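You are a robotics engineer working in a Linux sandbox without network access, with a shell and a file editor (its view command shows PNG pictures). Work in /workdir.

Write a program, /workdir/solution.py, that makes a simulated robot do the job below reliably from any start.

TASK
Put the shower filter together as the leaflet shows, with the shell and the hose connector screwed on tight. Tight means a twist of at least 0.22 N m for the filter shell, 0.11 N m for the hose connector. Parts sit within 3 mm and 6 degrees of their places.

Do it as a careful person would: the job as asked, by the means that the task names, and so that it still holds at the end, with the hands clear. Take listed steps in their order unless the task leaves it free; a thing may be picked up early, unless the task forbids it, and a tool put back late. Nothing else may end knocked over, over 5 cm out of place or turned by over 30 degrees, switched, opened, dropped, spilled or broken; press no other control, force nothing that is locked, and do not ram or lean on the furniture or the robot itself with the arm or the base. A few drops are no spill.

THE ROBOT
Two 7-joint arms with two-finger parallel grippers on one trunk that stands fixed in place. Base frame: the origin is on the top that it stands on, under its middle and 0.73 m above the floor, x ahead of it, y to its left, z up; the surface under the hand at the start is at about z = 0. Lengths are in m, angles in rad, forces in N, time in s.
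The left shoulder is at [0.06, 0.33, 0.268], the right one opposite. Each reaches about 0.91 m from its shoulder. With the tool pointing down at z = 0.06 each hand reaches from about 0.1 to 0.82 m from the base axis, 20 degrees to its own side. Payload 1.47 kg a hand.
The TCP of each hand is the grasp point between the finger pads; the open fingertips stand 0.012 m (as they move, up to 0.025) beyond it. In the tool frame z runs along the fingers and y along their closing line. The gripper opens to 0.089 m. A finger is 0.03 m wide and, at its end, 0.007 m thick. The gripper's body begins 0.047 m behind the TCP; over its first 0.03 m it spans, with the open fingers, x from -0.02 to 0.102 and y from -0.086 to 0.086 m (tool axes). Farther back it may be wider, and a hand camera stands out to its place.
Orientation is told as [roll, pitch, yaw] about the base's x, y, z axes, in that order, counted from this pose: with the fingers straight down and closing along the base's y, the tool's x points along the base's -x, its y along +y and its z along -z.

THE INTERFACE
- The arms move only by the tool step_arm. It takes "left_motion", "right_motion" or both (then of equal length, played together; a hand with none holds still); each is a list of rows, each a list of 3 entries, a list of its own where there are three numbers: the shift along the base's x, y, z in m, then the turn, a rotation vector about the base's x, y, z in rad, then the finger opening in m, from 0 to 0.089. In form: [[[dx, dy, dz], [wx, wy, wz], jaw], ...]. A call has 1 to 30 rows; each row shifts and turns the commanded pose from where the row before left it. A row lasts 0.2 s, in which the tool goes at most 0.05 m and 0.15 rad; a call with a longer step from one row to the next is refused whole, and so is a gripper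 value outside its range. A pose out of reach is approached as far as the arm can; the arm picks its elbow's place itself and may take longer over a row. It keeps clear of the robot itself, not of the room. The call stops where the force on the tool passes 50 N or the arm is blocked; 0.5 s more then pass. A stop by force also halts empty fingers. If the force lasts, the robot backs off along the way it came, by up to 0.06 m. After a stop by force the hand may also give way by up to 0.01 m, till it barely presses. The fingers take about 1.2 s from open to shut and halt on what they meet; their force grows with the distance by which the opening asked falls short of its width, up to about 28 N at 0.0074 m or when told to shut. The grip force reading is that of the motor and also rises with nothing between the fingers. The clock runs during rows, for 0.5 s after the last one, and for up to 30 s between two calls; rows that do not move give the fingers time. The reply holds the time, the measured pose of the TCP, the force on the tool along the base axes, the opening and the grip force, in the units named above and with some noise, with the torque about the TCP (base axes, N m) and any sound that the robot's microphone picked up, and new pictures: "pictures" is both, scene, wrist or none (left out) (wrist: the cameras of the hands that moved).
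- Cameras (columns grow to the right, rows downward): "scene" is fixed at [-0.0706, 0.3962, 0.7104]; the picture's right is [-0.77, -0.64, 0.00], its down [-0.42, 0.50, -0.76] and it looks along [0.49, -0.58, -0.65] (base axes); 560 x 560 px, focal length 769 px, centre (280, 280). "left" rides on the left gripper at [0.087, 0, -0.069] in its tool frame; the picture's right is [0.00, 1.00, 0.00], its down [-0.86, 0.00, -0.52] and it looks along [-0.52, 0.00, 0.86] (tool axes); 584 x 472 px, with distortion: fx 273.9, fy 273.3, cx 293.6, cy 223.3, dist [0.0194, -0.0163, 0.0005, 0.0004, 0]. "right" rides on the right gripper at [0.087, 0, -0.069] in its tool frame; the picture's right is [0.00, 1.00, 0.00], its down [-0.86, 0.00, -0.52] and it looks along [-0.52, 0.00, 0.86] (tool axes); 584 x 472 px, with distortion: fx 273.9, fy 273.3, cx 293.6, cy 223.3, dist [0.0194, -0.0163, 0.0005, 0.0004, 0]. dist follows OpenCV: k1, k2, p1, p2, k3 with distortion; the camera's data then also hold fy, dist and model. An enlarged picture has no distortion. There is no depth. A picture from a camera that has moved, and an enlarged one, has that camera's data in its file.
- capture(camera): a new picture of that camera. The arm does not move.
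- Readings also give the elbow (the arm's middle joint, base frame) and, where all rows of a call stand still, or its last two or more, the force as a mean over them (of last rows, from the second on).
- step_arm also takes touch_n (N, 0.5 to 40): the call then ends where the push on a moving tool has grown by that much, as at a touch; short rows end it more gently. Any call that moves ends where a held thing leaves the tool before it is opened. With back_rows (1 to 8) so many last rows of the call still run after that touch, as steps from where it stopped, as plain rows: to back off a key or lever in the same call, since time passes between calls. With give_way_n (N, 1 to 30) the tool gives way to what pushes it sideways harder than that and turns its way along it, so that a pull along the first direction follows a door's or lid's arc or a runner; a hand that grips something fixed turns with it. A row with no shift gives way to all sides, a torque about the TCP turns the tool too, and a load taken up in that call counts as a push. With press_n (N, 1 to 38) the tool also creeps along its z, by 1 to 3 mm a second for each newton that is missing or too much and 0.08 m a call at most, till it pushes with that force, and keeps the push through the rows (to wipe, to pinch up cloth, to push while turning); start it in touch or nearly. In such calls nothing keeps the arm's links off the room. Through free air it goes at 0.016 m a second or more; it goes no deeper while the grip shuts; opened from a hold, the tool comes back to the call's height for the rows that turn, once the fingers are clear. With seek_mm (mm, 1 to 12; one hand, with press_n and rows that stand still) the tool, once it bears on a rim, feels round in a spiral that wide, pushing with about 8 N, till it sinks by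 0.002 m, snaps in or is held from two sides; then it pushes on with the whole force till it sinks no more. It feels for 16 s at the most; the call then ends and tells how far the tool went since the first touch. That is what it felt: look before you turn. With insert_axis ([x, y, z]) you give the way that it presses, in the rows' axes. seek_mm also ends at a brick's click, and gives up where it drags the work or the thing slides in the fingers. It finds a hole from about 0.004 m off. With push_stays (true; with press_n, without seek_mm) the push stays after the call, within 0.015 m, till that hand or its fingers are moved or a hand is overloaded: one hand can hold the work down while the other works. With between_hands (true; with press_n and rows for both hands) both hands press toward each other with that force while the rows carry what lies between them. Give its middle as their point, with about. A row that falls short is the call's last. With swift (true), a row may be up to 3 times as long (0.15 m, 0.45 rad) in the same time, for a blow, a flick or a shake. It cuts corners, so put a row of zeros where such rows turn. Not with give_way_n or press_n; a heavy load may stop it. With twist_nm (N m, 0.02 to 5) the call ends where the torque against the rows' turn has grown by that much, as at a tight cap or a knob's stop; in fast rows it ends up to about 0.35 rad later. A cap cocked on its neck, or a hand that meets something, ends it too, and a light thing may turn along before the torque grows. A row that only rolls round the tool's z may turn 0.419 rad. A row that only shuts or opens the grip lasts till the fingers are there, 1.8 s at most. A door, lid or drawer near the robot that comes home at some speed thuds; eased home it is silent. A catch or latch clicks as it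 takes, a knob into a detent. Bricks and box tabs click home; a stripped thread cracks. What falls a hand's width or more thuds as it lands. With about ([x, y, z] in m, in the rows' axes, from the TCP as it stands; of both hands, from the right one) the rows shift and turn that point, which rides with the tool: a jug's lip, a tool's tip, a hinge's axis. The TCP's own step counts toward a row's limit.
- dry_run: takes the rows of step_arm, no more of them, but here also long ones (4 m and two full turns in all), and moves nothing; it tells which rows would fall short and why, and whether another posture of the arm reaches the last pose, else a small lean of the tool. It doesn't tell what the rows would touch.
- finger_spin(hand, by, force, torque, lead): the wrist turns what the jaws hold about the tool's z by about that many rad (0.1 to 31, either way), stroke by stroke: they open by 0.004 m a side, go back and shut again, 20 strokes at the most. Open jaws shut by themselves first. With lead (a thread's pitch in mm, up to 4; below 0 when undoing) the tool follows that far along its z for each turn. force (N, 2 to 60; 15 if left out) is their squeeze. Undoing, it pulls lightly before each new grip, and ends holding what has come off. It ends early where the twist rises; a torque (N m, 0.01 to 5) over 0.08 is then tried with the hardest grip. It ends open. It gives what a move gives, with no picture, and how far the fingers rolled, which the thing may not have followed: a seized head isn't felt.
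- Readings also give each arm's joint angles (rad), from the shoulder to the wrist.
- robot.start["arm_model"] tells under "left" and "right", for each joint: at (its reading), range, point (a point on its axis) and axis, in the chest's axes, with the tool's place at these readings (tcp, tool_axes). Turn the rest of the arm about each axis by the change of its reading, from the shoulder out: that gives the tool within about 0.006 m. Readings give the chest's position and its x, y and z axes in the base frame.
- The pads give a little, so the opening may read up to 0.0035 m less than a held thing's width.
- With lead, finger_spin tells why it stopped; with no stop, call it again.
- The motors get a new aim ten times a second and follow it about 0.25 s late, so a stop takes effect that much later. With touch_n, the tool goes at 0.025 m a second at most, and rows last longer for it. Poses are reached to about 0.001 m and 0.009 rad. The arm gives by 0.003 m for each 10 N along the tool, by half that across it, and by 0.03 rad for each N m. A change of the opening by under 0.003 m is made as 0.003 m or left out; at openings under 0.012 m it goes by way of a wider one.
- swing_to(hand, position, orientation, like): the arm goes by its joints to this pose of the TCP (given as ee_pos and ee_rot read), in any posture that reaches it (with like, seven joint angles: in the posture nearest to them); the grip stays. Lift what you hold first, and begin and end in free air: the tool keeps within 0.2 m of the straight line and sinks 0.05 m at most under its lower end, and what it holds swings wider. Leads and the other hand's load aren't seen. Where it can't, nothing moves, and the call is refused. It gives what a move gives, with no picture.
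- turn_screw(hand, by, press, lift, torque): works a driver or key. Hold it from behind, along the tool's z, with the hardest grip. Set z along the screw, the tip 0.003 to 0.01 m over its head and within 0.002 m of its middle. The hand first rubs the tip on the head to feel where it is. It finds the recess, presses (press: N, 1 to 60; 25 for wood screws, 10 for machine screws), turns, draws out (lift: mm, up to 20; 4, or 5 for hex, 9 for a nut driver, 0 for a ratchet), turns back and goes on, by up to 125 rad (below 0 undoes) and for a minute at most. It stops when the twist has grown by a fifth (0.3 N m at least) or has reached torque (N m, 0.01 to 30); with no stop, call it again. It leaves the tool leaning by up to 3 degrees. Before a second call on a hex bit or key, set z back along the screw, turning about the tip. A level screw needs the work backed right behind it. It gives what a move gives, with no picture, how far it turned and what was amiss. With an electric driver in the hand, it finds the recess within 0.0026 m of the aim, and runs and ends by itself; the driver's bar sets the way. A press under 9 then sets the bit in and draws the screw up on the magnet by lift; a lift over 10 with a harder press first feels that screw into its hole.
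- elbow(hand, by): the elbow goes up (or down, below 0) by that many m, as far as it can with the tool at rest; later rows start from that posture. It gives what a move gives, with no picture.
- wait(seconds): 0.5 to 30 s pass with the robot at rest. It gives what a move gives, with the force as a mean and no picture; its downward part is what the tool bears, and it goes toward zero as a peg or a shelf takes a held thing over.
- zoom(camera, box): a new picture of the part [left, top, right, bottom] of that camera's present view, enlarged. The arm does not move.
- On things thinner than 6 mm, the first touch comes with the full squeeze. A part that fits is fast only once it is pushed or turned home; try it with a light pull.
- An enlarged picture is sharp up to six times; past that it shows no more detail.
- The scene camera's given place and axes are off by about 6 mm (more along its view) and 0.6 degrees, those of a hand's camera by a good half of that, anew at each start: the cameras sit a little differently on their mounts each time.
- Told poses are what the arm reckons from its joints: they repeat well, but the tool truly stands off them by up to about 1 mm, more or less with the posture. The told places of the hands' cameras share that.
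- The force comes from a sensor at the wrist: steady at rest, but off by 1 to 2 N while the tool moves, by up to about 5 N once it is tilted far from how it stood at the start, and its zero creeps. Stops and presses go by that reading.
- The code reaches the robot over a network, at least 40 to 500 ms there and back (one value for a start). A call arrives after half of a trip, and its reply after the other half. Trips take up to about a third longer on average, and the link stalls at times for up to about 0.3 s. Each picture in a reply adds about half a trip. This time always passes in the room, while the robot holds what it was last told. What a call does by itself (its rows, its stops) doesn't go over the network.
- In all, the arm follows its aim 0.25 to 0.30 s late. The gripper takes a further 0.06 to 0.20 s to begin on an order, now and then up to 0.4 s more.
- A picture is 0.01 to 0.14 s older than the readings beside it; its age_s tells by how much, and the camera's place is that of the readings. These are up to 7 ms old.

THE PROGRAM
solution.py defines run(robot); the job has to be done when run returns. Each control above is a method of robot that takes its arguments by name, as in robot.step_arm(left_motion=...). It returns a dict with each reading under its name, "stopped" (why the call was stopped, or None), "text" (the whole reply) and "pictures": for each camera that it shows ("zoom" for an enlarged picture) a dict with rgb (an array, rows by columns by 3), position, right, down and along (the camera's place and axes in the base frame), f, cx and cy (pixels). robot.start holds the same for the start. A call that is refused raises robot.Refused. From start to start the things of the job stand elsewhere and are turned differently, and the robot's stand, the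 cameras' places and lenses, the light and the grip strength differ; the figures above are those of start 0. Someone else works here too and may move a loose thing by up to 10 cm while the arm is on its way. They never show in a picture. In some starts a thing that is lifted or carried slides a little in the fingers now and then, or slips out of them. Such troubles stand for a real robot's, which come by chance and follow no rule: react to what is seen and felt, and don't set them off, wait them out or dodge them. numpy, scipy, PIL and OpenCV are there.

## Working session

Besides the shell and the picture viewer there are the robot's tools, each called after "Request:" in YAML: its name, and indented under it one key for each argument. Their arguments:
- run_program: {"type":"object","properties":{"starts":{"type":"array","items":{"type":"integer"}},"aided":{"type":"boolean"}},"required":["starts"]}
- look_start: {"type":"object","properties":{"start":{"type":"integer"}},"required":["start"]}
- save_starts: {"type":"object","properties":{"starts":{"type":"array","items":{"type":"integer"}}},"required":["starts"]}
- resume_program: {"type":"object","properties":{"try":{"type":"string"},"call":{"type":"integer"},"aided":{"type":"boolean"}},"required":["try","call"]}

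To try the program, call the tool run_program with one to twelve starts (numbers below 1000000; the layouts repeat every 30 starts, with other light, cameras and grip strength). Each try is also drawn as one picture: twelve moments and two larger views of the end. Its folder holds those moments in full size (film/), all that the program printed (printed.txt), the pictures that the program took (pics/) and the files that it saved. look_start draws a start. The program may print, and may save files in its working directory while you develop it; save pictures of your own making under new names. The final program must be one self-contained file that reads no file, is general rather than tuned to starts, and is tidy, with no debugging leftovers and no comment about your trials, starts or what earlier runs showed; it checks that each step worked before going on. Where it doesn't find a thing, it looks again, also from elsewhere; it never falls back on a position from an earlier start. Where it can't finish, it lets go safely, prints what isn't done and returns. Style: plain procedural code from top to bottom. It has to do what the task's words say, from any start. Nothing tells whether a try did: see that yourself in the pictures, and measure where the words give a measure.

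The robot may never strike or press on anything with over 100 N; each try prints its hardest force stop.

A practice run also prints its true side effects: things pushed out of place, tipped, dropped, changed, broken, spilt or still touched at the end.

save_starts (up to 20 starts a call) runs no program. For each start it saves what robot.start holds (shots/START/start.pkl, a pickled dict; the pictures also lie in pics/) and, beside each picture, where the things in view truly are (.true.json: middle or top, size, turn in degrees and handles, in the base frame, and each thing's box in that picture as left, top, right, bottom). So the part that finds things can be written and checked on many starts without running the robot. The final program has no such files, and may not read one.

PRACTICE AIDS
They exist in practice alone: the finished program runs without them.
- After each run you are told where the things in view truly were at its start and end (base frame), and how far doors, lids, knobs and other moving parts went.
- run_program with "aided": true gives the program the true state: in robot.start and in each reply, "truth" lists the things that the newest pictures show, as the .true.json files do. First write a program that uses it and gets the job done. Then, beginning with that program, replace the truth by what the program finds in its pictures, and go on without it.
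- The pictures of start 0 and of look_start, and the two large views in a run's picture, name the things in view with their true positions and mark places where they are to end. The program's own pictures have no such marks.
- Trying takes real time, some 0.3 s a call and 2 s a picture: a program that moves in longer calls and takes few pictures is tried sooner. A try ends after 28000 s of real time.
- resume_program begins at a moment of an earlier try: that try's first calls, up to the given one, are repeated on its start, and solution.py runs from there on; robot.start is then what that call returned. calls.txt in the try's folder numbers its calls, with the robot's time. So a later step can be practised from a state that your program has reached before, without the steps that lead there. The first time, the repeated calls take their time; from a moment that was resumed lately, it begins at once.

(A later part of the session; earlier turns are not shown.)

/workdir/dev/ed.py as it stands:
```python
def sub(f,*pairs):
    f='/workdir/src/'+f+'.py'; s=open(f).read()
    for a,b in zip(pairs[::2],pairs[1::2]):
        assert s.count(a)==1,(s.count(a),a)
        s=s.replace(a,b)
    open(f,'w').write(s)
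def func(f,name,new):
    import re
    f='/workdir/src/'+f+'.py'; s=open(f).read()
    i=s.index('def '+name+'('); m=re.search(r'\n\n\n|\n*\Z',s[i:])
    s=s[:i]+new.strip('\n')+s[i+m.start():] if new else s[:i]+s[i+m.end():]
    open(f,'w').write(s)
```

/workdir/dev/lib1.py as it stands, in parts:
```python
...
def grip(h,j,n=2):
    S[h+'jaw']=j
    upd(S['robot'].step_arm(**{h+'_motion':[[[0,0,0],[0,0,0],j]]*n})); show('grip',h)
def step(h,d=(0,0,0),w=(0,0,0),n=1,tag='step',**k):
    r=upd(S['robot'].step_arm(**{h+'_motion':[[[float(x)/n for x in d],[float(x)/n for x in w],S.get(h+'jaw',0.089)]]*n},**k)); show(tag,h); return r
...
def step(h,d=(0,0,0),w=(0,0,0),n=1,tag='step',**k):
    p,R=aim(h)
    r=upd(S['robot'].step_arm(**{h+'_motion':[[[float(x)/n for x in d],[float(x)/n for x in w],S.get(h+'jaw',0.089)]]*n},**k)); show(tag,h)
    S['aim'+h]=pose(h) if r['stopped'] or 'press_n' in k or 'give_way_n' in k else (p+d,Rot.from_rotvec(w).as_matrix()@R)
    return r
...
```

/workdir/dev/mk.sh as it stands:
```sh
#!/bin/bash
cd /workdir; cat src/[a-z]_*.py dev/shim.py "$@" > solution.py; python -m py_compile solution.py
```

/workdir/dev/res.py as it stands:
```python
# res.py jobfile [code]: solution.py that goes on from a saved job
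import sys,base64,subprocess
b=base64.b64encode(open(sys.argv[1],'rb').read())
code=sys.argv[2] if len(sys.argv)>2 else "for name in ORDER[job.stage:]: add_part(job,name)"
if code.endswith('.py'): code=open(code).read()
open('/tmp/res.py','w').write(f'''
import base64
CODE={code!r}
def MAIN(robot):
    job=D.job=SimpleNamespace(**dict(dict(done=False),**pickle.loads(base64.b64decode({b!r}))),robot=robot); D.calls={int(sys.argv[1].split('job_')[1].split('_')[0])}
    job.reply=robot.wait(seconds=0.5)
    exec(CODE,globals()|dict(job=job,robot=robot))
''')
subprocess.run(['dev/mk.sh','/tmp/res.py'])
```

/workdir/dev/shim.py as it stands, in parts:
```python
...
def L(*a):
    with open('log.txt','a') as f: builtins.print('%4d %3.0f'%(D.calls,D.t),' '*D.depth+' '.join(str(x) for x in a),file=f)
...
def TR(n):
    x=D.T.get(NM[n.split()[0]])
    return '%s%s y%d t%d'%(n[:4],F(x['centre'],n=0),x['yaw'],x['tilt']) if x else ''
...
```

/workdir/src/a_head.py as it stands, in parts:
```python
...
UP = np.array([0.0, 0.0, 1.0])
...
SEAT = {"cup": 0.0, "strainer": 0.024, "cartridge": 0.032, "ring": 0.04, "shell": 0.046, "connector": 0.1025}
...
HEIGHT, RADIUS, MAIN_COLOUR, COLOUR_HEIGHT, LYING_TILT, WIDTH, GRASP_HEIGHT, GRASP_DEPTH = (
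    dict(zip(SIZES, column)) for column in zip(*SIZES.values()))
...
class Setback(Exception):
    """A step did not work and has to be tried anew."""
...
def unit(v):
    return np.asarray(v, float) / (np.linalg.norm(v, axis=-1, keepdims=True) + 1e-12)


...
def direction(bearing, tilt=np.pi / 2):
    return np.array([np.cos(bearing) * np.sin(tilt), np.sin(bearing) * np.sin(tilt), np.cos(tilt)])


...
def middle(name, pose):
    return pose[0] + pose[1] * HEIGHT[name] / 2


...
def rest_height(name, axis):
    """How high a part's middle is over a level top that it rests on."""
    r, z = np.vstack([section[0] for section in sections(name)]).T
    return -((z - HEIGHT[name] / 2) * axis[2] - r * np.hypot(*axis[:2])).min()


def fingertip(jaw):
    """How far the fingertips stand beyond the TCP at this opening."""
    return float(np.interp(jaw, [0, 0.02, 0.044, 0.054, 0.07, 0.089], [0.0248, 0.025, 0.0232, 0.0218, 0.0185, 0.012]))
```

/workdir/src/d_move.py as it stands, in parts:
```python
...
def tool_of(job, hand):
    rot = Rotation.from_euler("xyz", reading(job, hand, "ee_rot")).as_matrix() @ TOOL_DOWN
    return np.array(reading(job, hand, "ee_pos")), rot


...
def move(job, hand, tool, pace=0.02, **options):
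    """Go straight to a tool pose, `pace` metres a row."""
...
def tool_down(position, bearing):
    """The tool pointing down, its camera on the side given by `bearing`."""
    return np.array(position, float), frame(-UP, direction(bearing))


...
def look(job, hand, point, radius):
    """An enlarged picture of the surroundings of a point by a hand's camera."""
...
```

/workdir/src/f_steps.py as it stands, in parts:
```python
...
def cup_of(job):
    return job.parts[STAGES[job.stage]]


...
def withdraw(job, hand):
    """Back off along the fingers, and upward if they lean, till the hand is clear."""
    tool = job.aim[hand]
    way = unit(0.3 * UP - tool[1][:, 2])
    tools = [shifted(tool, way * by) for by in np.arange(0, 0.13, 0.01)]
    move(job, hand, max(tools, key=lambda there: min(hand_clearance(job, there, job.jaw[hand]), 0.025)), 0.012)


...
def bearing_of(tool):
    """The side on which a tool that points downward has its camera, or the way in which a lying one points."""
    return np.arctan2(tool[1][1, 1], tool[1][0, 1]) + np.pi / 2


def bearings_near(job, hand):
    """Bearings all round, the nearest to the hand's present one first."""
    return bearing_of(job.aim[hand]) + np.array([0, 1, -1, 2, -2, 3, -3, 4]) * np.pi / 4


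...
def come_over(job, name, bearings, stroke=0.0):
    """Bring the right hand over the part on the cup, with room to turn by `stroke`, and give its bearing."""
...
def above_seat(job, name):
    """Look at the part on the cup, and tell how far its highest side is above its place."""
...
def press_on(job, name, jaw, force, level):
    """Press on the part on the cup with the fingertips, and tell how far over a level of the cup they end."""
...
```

```bash
cd /workdir && cat /tmp/e2.py; ls runs/034_start1/job_*; cat > /tmp/e3.py <<'EOF'
come_over(job, "ring", bearings_near(job, "right"))
for k in range(3):
    if above_seat(job,"ring")<0.0038: break
    x, y = job.parts["ring"][1][:2]
    across = np.arctan2(y, x) + np.array([0.5, -0.5]) * np.pi
    come_over(job, "ring", sorted(across, key=lambda bearing: -np.cos(bearing - bearing_of(job.aim["right"]))))
    h=press_on(job, "ring", 0.05, 4, HEIGHT["cup"])
    look(job,"right",cup_of(job)[0]+UP*0.05,0.07)
    L('after press',h,TR('ring'),TR('cup'))
    if k==1:
        step(job,"right",shift=-unit([x,y,0])*0.004,rows=10,press_n=4)
    else:
        step(job,"right",rows=3,press_n=8,seek_mm=4)
    look(job,"right",cup_of(job)[0]+UP*0.05,0.07)
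    L('after seek',TR('ring'),TR('cup'))
    withdraw(job,"right")
above_seat(job,"ring")
EOF
python dev/res.py runs/034_start1/job_126_seat_ring.pkl /tmp/e3.py
```

```text
def st(tag): L('STATE',tag,TR('ring'),TR('cup'),'w%.1f g%.1f'%(reading(job,'right','gripper_width')*1000,reading(job,'right','grasp_force')))
park(job,'left')
foot=job.parts['ring'][0]
b0=np.arctan2(job.board[1][1,0],job.board[1][0,0])
reach_first(job,'right',[[tool_down(foot+UP*0.1,b),tool_down(foot+UP*0.02,b)] for b in (b0,b0+np.pi)])
examine(job,'right','ring')
b=bearing_of(job.aim['right'])
for jaw,z in ((0.058,0.005),(0.057,0.005),(0.055,0.005),(0.057,0.002),(0.052,0.005)):
    foot=np.array(D.T['sealing ring']['centre'])*[1,1,0]+UP*0.017
    grip(job,'right',0.07)
    move(job,'right',tool_down(foot+UP*(fingertip(jaw)-z),b),0.005,touch_n=3); st('down')
    grip(job,'right',jaw); st('closed %s %s'%(jaw,z))
    v=look(job,'right',foot,0.05); draw(v,{},'closed')
    step(job,'right',UP*0.003,rows=2); st('up')
    step(job,'right',UP*0.02,rows=6); st('up')
    step(job,'right',-UP*0.023,rows=8,touch_n=2); st('back')
    grip(job,'right',0.07)
runs/034_start1/job_0_let_go.pkl
runs/034_start1/job_104_add_part.pkl
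runs/034_start1/job_104_take.pkl
runs/034_start1/job_115_put_on.pkl
runs/034_start1/job_126_seat_ring.pkl
runs/034_start1/job_194_let_go.pkl
runs/034_start1/job_206_add_part.pkl
runs/034_start1/job_207_seat_ring.pkl
runs/034_start1/job_25_add_part.pkl
runs/034_start1/job_25_take.pkl
runs/034_start1/job_278_let_go.pkl
runs/034_start1/job_290_add_part.pkl
runs/034_start1/job_291_seat_ring.pkl
runs/034_start1/job_33_put_on.pkl
runs/034_start1/job_349_add_part.pkl
runs/034_start1/job_349_take.pkl
runs/034_start1/job_358_put_on.pkl
runs/034_start1/job_359_let_go.pkl
runs/034_start1/job_371_add_part.pkl
runs/034_start1/job_371_take.pkl
runs/034_start1/job_393_take.pkl
runs/034_start1/job_402_put_on.pkl
runs/034_start1/job_415_run_down.pkl
runs/034_start1/job_460_tighten.pkl
runs/034_start1/job_478_add_part.pkl
runs/034_start1/job_478_take.pkl
runs/034_start1/job_493_put_on.pkl
runs/034_start1/job_503_run_down.pkl
runs/034_start1/job_557_tighten.pkl
runs/034_start1/job_55_add_part.pkl
runs/034_start1/job_55_take.pkl
runs/034_start1/job_598_let_go.pkl
runs/034_start1/job_78_put_on.pkl
```

Request:
resume_program:
  try: "034_start1"
  call: 126
  aided: true

```text
start 1: the program ran to its end; ended at 319 s after 52 calls; force stops 0; side effects: none; picture: runs/038_start1/film.png
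truly, at the start (base frame, m): filter cup middle [0.286, -0.003, 0.038], turned 12.0 degrees; strainer middle [0.137, 0.036, 0.035], turned -12.0 degrees; pleated cartridge middle [0.322, 0.176, 0.039], turned -94.0 degrees; sealing ring middle [0.203, -0.106, 0.02], turned -94.0 degrees; filter shell middle [0.362, -0.111, 0.045], turned 50.0 degrees; hose connector middle [0.357, 0.102, 0.028], turned 127.0 degrees; shower filter leaflet middle [0.551, 0.086, 0.133], turned -91.0 degrees; teal work board middle [0.267, 0.015, 0.009], turned -94.0 degrees; face cloth middle [0.412, 0.543, 0.018], its own corners [[0.47, 0.545, 0.003], [0.446, 0.441, 0.018], [0.392, 0.421, 0.029], [0.469, 0.659, 0.003]], 29% lying open
truly, at the end (base frame, m): filter cup middle [0.286, -0.003, 0.038], turned 9.0 degrees; strainer middle [0.285, -0.003, 0.059], turned -14.0 degrees; pleated cartridge middle [0.285, -0.002, 0.071], turned -103.0 degrees; sealing ring middle [0.283, -0.003, 0.064], turned -95.0 degrees; filter shell middle [0.362, -0.111, 0.045], turned 50.0 degrees; hose connector middle [0.356, 0.102, 0.028], turned 127.0 degrees; teal work board middle [0.267, 0.015, 0.009], turned -94.0 degrees; shower filter leaflet middle [0.551, 0.086, 0.133], turned -91.0 degrees; face cloth middle [0.412, 0.543, 0.018], its own corners [[0.47, 0.545, 0.003], [0.446, 0.441, 0.018], [0.392, 0.421, 0.029], [0.469, 0.659, 0.003]], 29% lying open
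```

```bash
cd /workdir && W=330 dev/lg 038_start1 | grep -v "SEE cup"
```

```text
 127 213 .wait r [286.8 -2.6 157.3] [2.62] F[-0.2 -0.1 0.1] M[0.01 -0.03 0.00] w19.6 g0
 130 215 SEE ring 0.53 1 [281.9 -1.6 49.8] tilt 4.7 err[-3.3 1.3 -10.2] t20
 133 219 SEE ring 0.54 2 [286.0 -1.9 58.3] tilt 15.4 err[0.2 0.9 -1.9] t20
 134 222 press_on ring 0.05 4 0.056
 137 227 .step_ r touch=3 [286.5 -2.1 99.1] [1.77] F[-0.1 -0.3 0.1] M[0.04 -0.01 0.00] w49.6 g0 ring[285 -3 63] y-91 t20 cup[287 -2 38] y12 t0
 138 230 .step_ r touch=4 [287.4 -1.7 93.6] [-0.01 0.00 1.77] F[0.9 0.4 0.9] M[0.03 -0.08 0.01] w50.0 g0 ring[284 -3 67] y-92 t5 cup[287 -2 38] y12 t0 row 9: TOUCH
 139 233 .step_ r press=4 [286.9 -1.8 89.6] [-0.01 -0.00 1.77] F[1.7 0.8 3.0] M[0.06 -0.07 0.00] w50.4 g2 ring[283 -3 66] y-92 t7 cup[286 -2 38] y13 t0
 139 233 press_on -> 0.0012399992829361176 cpu 0.0
 140 233 after press 0.0012399992829361176 ring[283 -3 66] y-92 t7 cup[286 -2 38] y13 t0
 141 250 .step_ r press=8 seek_=4 [287.2 -0.2 87.0] [1.79] F[0.0 -0.1 7.7] M[-0.02 0.15 0.00] w51.6 g3 ring[285 -3 63] y-90 t20 cup[287 -3 38] y10 t0 the right tool went since the first touch: [0.0006, 0.0021, -0.0011]
 142 250 after seek ring[285 -3 63] y-90 t20 cup[287 -3 38] y10 t0
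 145 253 SEE ring 0.55 1 [284.5 2.3 55.9] tilt 15.4 err[-1.2 5.1 -4.2] t21
 148 258 SEE ring 0.74 2 [285.1 -2.2 59.4] tilt 20.4 err[-1.0 0.8 -0.8] t21
 149 260 press_on ring 0.05 4 0.056
 152 264 .step_ r touch=3 [285.9 -2.5 102.8] [1.58] F[-0.2 -0.2 0.1] M[0.03 -0.03 0.00] w50.4 g0 ring[285 -3 63] y-90 t21 cup[287 -3 38] y10 t0
 153 268 .step_ r touch=4 [287.7 -2.7 91.2] [-0.01 0.00 1.58] F[1.1 0.1 0.8] M[0.03 -0.09 0.01] w50.4 g1 ring[284 -3 64] y-90 t15 cup[287 -3 38] y10 t0 row 15: TOUCH
 154 271 .step_ r press=4 [286.9 -2.5 89.4] [-0.01 -0.00 1.58] F[2.9 -0.4 2.9] M[0.04 -0.17 0.00] w51.2 g2 ring[283 -3 65] y-90 t13 cup[286 -3 38] y10 t0
 154 271 press_on -> 0.0010399991109995774 cpu 0.0
 155 271 after press 0.0010399991109995774 ring[283 -3 65] y-90 t12 cup[286 -3 38] y10 t0
 156 274 .step_ r press=4 [288.5 -2.5 88.1] [1.58] F[-3.1 -0.5 4.6] M[0.02 0.19 -0.01] w51.2 g2 ring[285 -3 63] y-92 t20 cup[286 -3 38] y10 t0
 157 274 after seek ring[285 -3 63] y-92 t20 cup[286 -3 38] y10 t0
 160 276 SEE ring 0.68 1 [285.4 -2.2 59.5] tilt 21.0 err[-0.7 0.8 -0.7] t20
 163 281 SEE ring 0.72 2 [285.3 -2.6 60.3] tilt 21.5 err[-0.8 0.4 0.1] t20
 164 283 press_on ring 0.05 4 0.056
 167 287 .step_ r touch=3 [286.1 -3.2 103.9] [1.62] F[-0.2 -0.1 -0.1] M[0.03 -0.03 0.00] w50.4 g0 ring[285 -3 63] y-93 t20 cup[287 -3 38] y9 t0
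 168 291 .step_ r touch=4 [286.9 -3.0 90.9] [1.62] F[0.8 0.1 0.3] M[0.01 -0.06 0.01] w50.4 g1 ring[283 -3 67] y-95 t6 cup[286 -3 38] y9 t0 row 16: TOUCH
 169 294 .step_ r press=4 [287.0 -2.3 89.2] [0.00 -0.01 1.62] F[-1.5 -1.8 8.5] M[-0.01 0.05 0.01] w46.0 g5 ring[281 -3 67] y-94 t10 cup[287 -3 38] y9 t0
 169 294 press_on -> 0.0008399992776851259 cpu 0.0
 170 294 after press 0.0008399992776851259 ring[281 -3 66] y-94 t13 cup[287 -3 38] y9 t0
 171 312 .step_ r press=8 seek_=4 [286.1 -1.9 87.6] [-0.01 -0.00 1.62] F[0.7 -0.8 7.7] M[0.06 -0.22 0.01] w50.8 g2 ring[281 -2 66] y-94 t13 cup[286 -3 38] y9 t0 the right tool went since the first touch: [-0.0007, 0.0004, -0.0001]
 172 312 after seek ring[281 -2 66] y-94 t13 cup[286 -3 38] y9 t0
 175 314 SEE ring 0.64 1 [284.9 -2.0 58.9] tilt 25.1 err[0.6 0.9 -2.4] t22
 178 319 SEE ring 0.72 2 [284.7 -1.5 59.3] tilt 27.5 err[0.3 1.2 -2.1] t22
 178 319 END cpu 7 rss 218
```

```bash
cd /workdir && cat > /tmp/e3.py <<'EOF'
def st(tag):
    look(job,"right",cup_of(job)[0]+UP*0.05,0.07); L('STATE',tag,TR('ring'),TR('cup'))
come_over(job, "ring", bearings_near(job, "right"))
for k in range(4):
    if above_seat(job,"ring")<0.0038: break
    x, y = job.parts["ring"][1][:2]
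    low=unit([x,y,0])
    across = np.arctan2(y, x) + np.array([0.5, -0.5]) * np.pi
    b=come_over(job, "ring", sorted(across, key=lambda bearing: -np.cos(bearing - bearing_of(job.aim["right"]))))
    foot=cup_of(job)[0]; jaw=0.055
    grip(job,"right",jaw)
    at=lambda z,o: tool_down(foot+UP*(z+fingertip(jaw))+low*o,b)
    move(job,"right",at(0.1,0.0042))
    if not move(job,"right",at(0.07,0.0042),0.005,touch_n=3):
        move(job,"right",at(0.055,0.0042),0.001,touch_n=3)
    st('touched')
    step(job,"right",rows=5,press_n=4)
    st('pressed')
    step(job,"right",shift=-low*0.0042,rows=14,press_n=4)
    st('slid')
    step(job,"right",rows=10,press_n=8)
    st('pressed')
    move(job,"right",at(0.042,0),0.001,touch_n=4)
    st('down')
    withdraw(job,"right")
above_seat(job,"ring")
EOF
python dev/res.py runs/034_start1/job_126_seat_ring.pkl /tmp/e3.py
```

```text
(no output)
```

Request:
resume_program:
  try: "034_start1"
  call: 126
  aided: true

```text
start 1: the program ran to its end; ended at 253 s after 32 calls; force stops 0; side effects: none; picture: runs/039_start1/film.png
truly, at the start (base frame, m): filter cup middle [0.286, -0.003, 0.038], turned 12.0 degrees; strainer middle [0.137, 0.036, 0.035], turned -12.0 degrees; pleated cartridge middle [0.322, 0.176, 0.039], turned -94.0 degrees; sealing ring middle [0.203, -0.106, 0.02], turned -94.0 degrees; filter shell middle [0.362, -0.111, 0.045], turned 50.0 degrees; hose connector middle [0.357, 0.102, 0.028], turned 127.0 degrees; shower filter leaflet middle [0.551, 0.086, 0.133], turned -91.0 degrees; teal work board middle [0.267, 0.015, 0.009], turned -94.0 degrees; face cloth middle [0.412, 0.543, 0.018], its own corners [[0.47, 0.545, 0.003], [0.446, 0.441, 0.018], [0.392,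 0.421, 0.029], [0.469, 0.659, 0.003]], 29% lying open
truly, at the end (base frame, m): filter cup middle [0.287, -0.002, 0.038], turned 12.0 degrees; strainer middle [0.288, -0.002, 0.059], turned -7.0 degrees; pleated cartridge middle [0.288, -0.002, 0.071], turned -93.0 degrees; sealing ring middle [0.287, -0.002, 0.053], turned -92.0 degrees; filter shell middle [0.362, -0.111, 0.045], turned 50.0 degrees; hose connector middle [0.357, 0.102, 0.028], turned 128.0 degrees; teal work board middle [0.267, 0.015, 0.009], turned -94.0 degrees; shower filter leaflet middle [0.551, 0.086, 0.133], turned -91.0 degrees; face cloth middle [0.412, 0.543, 0.018], its own corners [[0.47, 0.545, 0.003], [0.446, 0.441, 0.018], [0.392, 0.421, 0.029], [0.469, 0.659, 0.003]], 29% lying open
```

```bash
cd /workdir && W=230 dev/lg 039_start1 | grep -v "SEE cup"
```

```text
 127 213 .wait r [286.8 -2.6 157.3] [2.62] F[-0.2 -0.1 0.1] M[0.01 -0.03 0.00] w19.6 g0
 130 215 SEE ring 0.53 1 [281.9 -1.6 49.9] tilt 4.6 err[-3.3 1.3 -10.1] t20
 133 219 SEE ring 0.52 2 [284.7 -1.6 60.4] tilt 15.9 err[-0.8 0.7 0.3] t20
 137 226 .step_ r touch=3 [283.9 -5.4 101.1] [0.01 0.00 2.57] F[-0.1 -0.1 0.2] M[0.01 -0.03 0.00] w54.8 g0 ring[285 -3 63] y-91 t20 cup[287 -2 38] y12 t0
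 138 229 .step_ r touch=3 [284.5 -5.5 94.0] [2.57] F[0.1 0.0 0.4] M[0.01 -0.02 0.00] w54.8 g0 ring[285 -3 67] y-92 t5 cup[287 -2 38] y12 t0 row 11: TOUCH
 139 229 STATE touched ring[285 -3 66] y-92 t6 cup[287 -2 38] y12 t0
 140 231 .step_ r press=4 [284.6 -4.6 91.9] [-0.01 0.01 2.56] F[0.5 0.3 3.1] M[0.09 -0.08 0.01] w55.2 g1 ring[286 -2 67] y-91 t7 cup[287 -2 38] y12 t0
 141 231 STATE pressed ring[286 -2 66] y-91 t8 cup[287 -2 38] y12 t0
 142 235 .step_ r press=4 [287.0 -0.8 85.7] [-0.01 0.00 2.56] F[-0.6 -0.7 3.5] M[0.05 -0.09 0.00] w55.5 g1 ring[287 -2 53] y-92 t0 cup[287 -2 38] y12 t0
 143 235 STATE slid ring[287 -2 53] y-92 t0 cup[287 -2 38] y12 t0
 144 238 .step_ r press=8 [288.0 0.4 84.9] [-0.01 0.00 2.57] F[-0.5 -0.7 7.1] M[0.07 -0.03 0.00] w56.0 g2 ring[288 -1 53] y-92 t2 cup[287 -1 38] y12 t2
 145 238 STATE pressed ring[288 0 54] y-92 t3 cup[288 0 39] y12 t3
 146 240 .step_ r touch=4 [288.2 0.8 86.8] [-0.01 -0.00 2.57] F[-0.6 -0.6 5.7] M[0.10 -0.11 0.01] w51.6 g2 ring[289 0 54] y-92 t4 cup[288 0 39] y12 t4 row 4: TOUCH
 147 240 STATE down ring[289 1 54] y-92 t4 cup[288 0 39] y12 t4
 150 242 SEE ring 0.74 1 [286.5 -2.1 50.2] tilt 1.5 err[-0.5 0.0 0.2] t0
 153 247 SEE ring 0.78 2 [286.6 -2.2 50.5] tilt 2.2 err[-0.4 -0.1 0.5] t0
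 155 247 SEE ring 0.73 1 [286.4 -2.0 50.0] tilt 1.8 err[-0.5 0.1 -0.0] t0
 158 253 SEE ring 0.79 2 [286.7 -2.3 50.6] tilt 2.2 err[-0.3 -0.2 0.6] t0
 158 253 END cpu 5 rss 226
```

```bash
cd /workdir && cat > /tmp/e.py <<'EOF'
exec(open('dev/ed.py').read())
func('f_steps','press_on','''
def press_on(job, name, jaw, force, level, aside=np.zeros(3)):
    """Press on the part on the cup with the fingertips, drawing them in from `aside`; tells their height over `level`."""
    foot, bearing = cup_of(job)[0], bearing_of(job.aim["right"])
    top = middle(name, job.parts[name])[2] + rest_height(name, -job.parts[name][1]) - foot[2]
    near, deep = (tool_down(foot + aside + UP * (z + fingertip(jaw)), bearing)
                  for z in (max(top, HEIGHT["cup"]) + 0.005, level - 0.004))
    move(job, "right", tool_down([*foot[:2], max(job.aim["right"][0][2], near[0][2])], bearing))
    grip(job, "right", jaw)
    if not move(job, "right", near, 0.005, touch_n=3):
        move(job, "right", deep, 0.001, touch_n=4)
    step(job, "right", rows=10, press_n=force)
    if aside.any():
        step(job, "right", -aside, rows=14, press_n=force)
    return tool_of(job, "right")[0][2] - fingertip(jaw) - foot[2] - level
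''')
func('f_steps','seat_ring','''
def seat_ring(job):
    """Level the ring with one finger on its high side, draw it over the cup's rim and push it down the neck."""
    come_over(job, "ring", bearings_near(job, "right"))
    for force in (4, 8, 12, 4, 8, 12):
        if above_seat(job, "ring") < 0.0038:
            return
        low = np.arctan2(*job.parts["ring"][1][1::-1])
        across = low + np.array([0.5, -0.5]) * np.pi
        come_over(job, "ring", sorted(across, key=lambda bearing: -np.cos(bearing - bearing_of(job.aim["right"]))))
        if press_on(job, "ring", 0.055, force, HEIGHT["cup"], 0.0042 * direction(low)) < 0.003:
            step(job, "right", UP * 0.01, rows=2)
            press_on(job, "ring", 0.055, 4, SEAT["ring"] + HEIGHT["ring"])
        withdraw(job, "right")
    raise Setback("the ring does not go down onto the shoulder")
''')
EOF
python /tmp/e.py
cat > /tmp/e3.py <<'EOF'
def st(tag):
    look(job,"right",cup_of(job)[0]+UP*0.05,0.07); L('STATE',tag,TR('ring'),TR('cup'))
rng=np.random.default_rng(1)
for k in range(14):
    try: seat_ring(job)
    except Setback as e: L('STATE fail',e); continue
    st('seated')
    foot=cup_of(job)[0]; b=bearing_of(job.aim['right'])
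    grip(job,'right',0.07)
    move(job,'right',tool_down(foot+UP*(0.0405+fingertip(0.057)),b),0.005,touch_n=3)
    grip(job,'right',0.057)
    step(job,'right',UP*rng.uniform(0.024,0.044),rows=10)
    step(job,'right',direction(rng.uniform(0,6.3))*rng.uniform(0.5,3.0)/1000,rows=2); st('lifted')
    grip(job,'right',0.072); withdraw(job,'right'); st('dropped')
EOF
python dev/res.py runs/034_start1/job_126_seat_ring.pkl /tmp/e3.py
```

```text
(no output)
```

Request:
resume_program:
  try: "034_start1"
  call: 126
  aided: true

```text
start 1: the program ran to its end; ended at 877 s after 398 calls; force stops 0; side effects: none; picture: runs/040_start1/film.png
truly, at the start (base frame, m): filter cup middle [0.286, -0.003, 0.038], turned 12.0 degrees; strainer middle [0.137, 0.036, 0.035], turned -12.0 degrees; pleated cartridge middle [0.322, 0.176, 0.039], turned -94.0 degrees; sealing ring middle [0.203, -0.106, 0.02], turned -94.0 degrees; filter shell middle [0.362, -0.111, 0.045], turned 50.0 degrees; hose connector middle [0.357, 0.102, 0.028], turned 127.0 degrees; shower filter leaflet middle [0.551, 0.086, 0.133], turned -91.0 degrees; teal work board middle [0.267, 0.015, 0.009], turned -94.0 degrees; face cloth middle [0.412, 0.543, 0.018], its own corners [[0.47, 0.545, 0.003], [0.446, 0.441, 0.018], [0.392, 0.421, 0.029], [0.469, 0.659, 0.003]], 29% lying open
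truly, at the end (base frame, m): filter cup middle [0.283, -0.006, 0.038], turned 9.0 degrees; strainer middle [0.284, -0.006, 0.059], turned -11.0 degrees; pleated cartridge middle [0.285, -0.007, 0.071], turned -97.0 degrees; sealing ring middle [0.283, -0.008, 0.062], turned -104.0 degrees; filter shell middle [0.363, -0.111, 0.045], turned 50.0 degrees; hose connector middle [0.357, 0.102, 0.028], turned 128.0 degrees; teal work board middle [0.267, 0.015, 0.009], turned -94.0 degrees; shower filter leaflet middle [0.551, 0.086, 0.133], turned -91.0 degrees; face cloth middle [0.412, 0.543, 0.018], its own corners [[0.47, 0.545, 0.003], [0.446, 0.441, 0.018], [0.392, 0.421, 0.029], [0.469, 0.659, 0.003]], 29% lying open
```

```bash
cd /workdir && d=$(ls -d runs/*_start1 | tail -1); echo $d; grep "STATE\|press=\|Trace" $d/log.txt | sed 's/  */ /g; s/\.step_ r //; s/\] \[[-0-9. ]*\] F/] F/; s/M\[[^]]*\]//; s/ y-\?[0-9]*//g' | cut -c1-130
```

```text
runs/040_start1
 139 233 press=4 [281.8 -3.4 88.4] F[0.4 -0.2 0.4]  w54.8 g1 ring[287 -2 53] t0 cup[287 -2 38] t0
 140 237 press=4 [286.8 -1.2 85.9] F[-0.4 -0.3 3.1]  w55.2 g0 ring[287 -2 53] t0 cup[287 -2 38] t0
 146 250 press=4 [286.2 -2.2 77.5] F[-0.5 0.0 3.7]  w55.2 g1 ring[288 -2 53] t0 cup[287 -2 38] t0
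 153 256 STATE seated ring[287 -2 53] t0 cup[287 -2 38] t0
 159 268 STATE lifted ring[287 -3 87] t0 cup[287 -2 38] t0
 162 271 STATE dropped ring[287 -3 62] t16 cup[287 -2 38] t0
 174 295 press=4 [290.3 -4.5 92.6] F[-0.5 -0.6 4.1]  w55.2 g1 ring[287 -2 62] t12 cup[287 -2 38] t0
 175 299 press=4 [287.4 -2.8 82.1] F[-0.2 -0.2 0.1]  w54.8 g0 ring[287 -2 53] t0 cup[287 -2 38] t0
 181 311 press=4 [286.9 -2.0 77.9] F[-0.5 -1.5 3.0]  w54.8 g1 ring[287 -1 53] t0 cup[287 -2 38] t0
 188 318 STATE seated ring[287 -1 53] t0 cup[287 -2 38] t0
 194 329 STATE lifted ring[287 -1 95] t2 cup[287 -2 38] t0
 197 332 STATE dropped ring[286 0 63] t18 cup[287 -2 38] t0
 209 351 press=4 [288.7 2.6 93.1] F[-1.0 -1.6 4.0]  w55.5 g1 ring[286 -1 62] t16 cup[287 -2 38] t0
 210 355 press=4 [287.3 -1.1 92.0] F[-0.1 0.1 3.2]  w55.5 g1 ring[286 -1 63] t15 cup[287 -2 38] t0
 223 376 press=8 [283.6 1.4 87.9] F[0.1 -0.8 2.8]  w55.2 g1 ring[287 -1 53] t0 cup[287 -1 38] t0
 224 380 press=8 [286.8 -1.0 85.5] F[0.4 -2.8 7.0]  w56.4 g2 ring[288 -1 53] t0 cup[287 -1 38] t0
 230 392 press=4 [286.7 -1.7 77.7] F[-0.3 -1.4 4.8]  w55.5 g2 ring[288 -1 53] t1 cup[287 -1 38] t0
 237 399 STATE seated ring[288 -1 53] t0 cup[287 -1 38] t0
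 243 411 STATE lifted ring[286 0 93] t1 cup[287 -1 38] t0
 246 414 STATE dropped ring[286 0 62] t18 cup[287 -1 38] t0
 259 435 press=4 [285.5 1.9 92.6] F[0.0 -0.7 3.2]  w55.2 g1 ring[287 -1 61] t14 cup[287 -1 38] t0
 260 439 press=4 [287.0 -0.5 86.0] F[-1.9 -0.9 4.2]  w55.5 g1 ring[288 -1 61] t12 cup[287 -1 38] t0
 266 450 press=4 [288.3 -1.6 86.1] F[-1.0 -1.1 3.9]  w55.2 g1 ring[287 -1 61] t12 cup[287 -1 38] t0
 278 470 press=8 [290.4 2.4 87.6] F[-1.1 -1.8 5.5]  w55.5 g2 ring[287 -1 53] t0 cup[287 -1 38] t0
 279 473 press=8 [287.6 -0.9 85.7] F[-0.1 -2.7 7.2]  w56.0 g3 ring[287 -1 53] t0 cup[287 0 38] t0
 285 485 press=4 [287.1 -0.8 77.8] F[-0.3 -0.2 3.8]  w55.2 g1 ring[287 -1 53] t0 cup[287 0 38] t0
 292 492 STATE seated ring[287 -1 53] t0 cup[287 0 38] t0
 298 504 STATE lifted ring[287 -3 78] t0 cup[287 -1 38] t1
 301 507 STATE dropped ring[287 -2 62] t18 cup[287 -1 38] t0
 313 527 press=4 [287.4 -4.1 93.1] F[-0.2 0.3 4.1]  w55.2 g1 ring[287 -1 61] t15 cup[287 -1 38] t0
 314 531 press=4 [287.3 -0.5 78.1] F[-0.2 -0.4 2.3]  w54.8 g1 ring[287 0 53] t0 cup[287 -1 38] t0
 320 544 press=4 [287.2 -1.0 77.7] F[0.3 0.0 2.7]  w54.8 g1 ring[288 0 53] t0 cup[287 0 38] t0
 327 550 STATE seated ring[287 0 53] t0 cup[287 -1 38] t0
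 333 562 STATE lifted ring[288 -2 84] t0 cup[287 -1 38] t0
 336 565 STATE dropped ring[288 -1 61] t16 cup[287 -1 38] t0
 348 585 press=4 [288.4 -4.6 87.7] F[-0.2 0.0 3.9]  w55.2 g1 ring[287 0 53] t0 cup[287 0 38] t0
 349 589 press=4 [286.8 -0.6 86.3] F[-0.4 -0.5 3.0]  w55.2 g1 ring[287 1 53] t0 cup[287 0 38] t0
 355 601 press=4 [287.1 -0.3 77.5] F[-0.1 -0.2 3.6]  w55.2 g0 ring[287 1 53] t1 cup[287 0 38] t1
 362 608 STATE seated ring[287 1 53] t0 cup[287 0 38] t0
 368 619 STATE lifted ring[289 0 86] t0 cup[287 0 38] t0
 371 622 STATE dropped ring[288 0 61] t16 cup[287 0 38] t0
 383 647 press=4 [292.0 -0.5 89.3] F[0.4 0.2 -0.3]  w55.2 g0 ring[286 0 53] t0 cup[287 0 38] t0
 384 650 press=4 [287.8 -0.1 86.2] F[0.4 -0.5 3.1]  w55.5 g0 ring[286 0 53] t0 cup[287 0 38] t0
 390 662 press=4 [287.3 -0.7 77.7] F[0.0 0.0 4.1]  w55.5 g1 ring[286 0 53] t0 cup[287 0 38] t0
 400 675 STATE seated ring[287 0 53] t0 cup[287 0 38] t0
 406 686 STATE lifted ring[287 2 81] t0 cup[287 0 38] t0
 409 689 STATE dropped ring[287 0 61] t16 cup[287 0 38] t0
 424 715 press=4 [287.6 4.2 92.4] F[0.1 -1.3 3.5]  w56.0 g1 ring[287 0 61] t15 cup[287 0 38] t0
 425 719 press=4 [287.7 1.0 84.8] F[-0.3 -0.1 4.3]  w55.2 g24 ring[288 0 61] t12 cup[288 0 38] t0
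 431 729 press=4 [287.6 -1.8 87.4] F[-0.5 -0.8 4.6]  w54.5 g22 ring[287 -3 62] t12 cup[285 -4 40] t5
 436 735 STATE fail the cup with cartridge is not where it was seen
 441 743 STATE fail the cup with cartridge is not where it was seen
 446 750 STATE fail the cup with cartridge is not where it was seen
 450 756 STATE fail the cup with cartridge is not where it was seen
 455 763 STATE fail the cup with cartridge is not where it was seen
 466 783 press=4 [283.9 -9.1 91.0] F[0.9 1.0 3.6]  w55.2 g1 ring[284 -6 60] t14 cup[284 -6 38] t0
 467 786 press=4 [284.0 -6.6 80.9] F[0.3 0.1 -0.1]  w54.8 g0 ring[283 -6 53] t0 cup[284 -6 38] t0
 473 799 press=4 [283.2 -5.3 77.6] F[0.3 0.1 3.7]  w55.2 g1 ring[283 -6 53] t0 cup[284 -6 38] t0
 480 806 STATE seated ring[283 -6 53] t0 cup[284 -6 38] t0
 486 818 STATE lifted ring[281 -5 83] t0 cup[284 -6 38] t0
 489 821 STATE dropped ring[283 -5 61] t16 cup[284 -6 38] t0
 501 840 press=4 [281.6 -2.2 91.5] F[0.8 -1.0 4.0]  w55.5 g1 ring[283 -5 60] t14 cup[284 -6 38] t0
 502 844 press=4 [284.0 -4.6 87.1] F[-0.6 -0.4 2.9]  w55.2 g0 ring[285 -7 53] t1 cup[284 -6 38] t1
 508 856 press=4 [283.4 -5.6 77.8] F[0.5 -0.2 3.7]  w55.2 g1 ring[284 -7 53] t0 cup[284 -6 38] t0
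 515 862 STATE seated ring[284 -7 53] t0 cup[283 -6 38] t0
 521 874 STATE lifted ring[283 -9 96] t0 cup[283 -6 38] t0
 524 877 STATE dropped ring[283 -8 62] t19 cup[283 -6 38] t0
```

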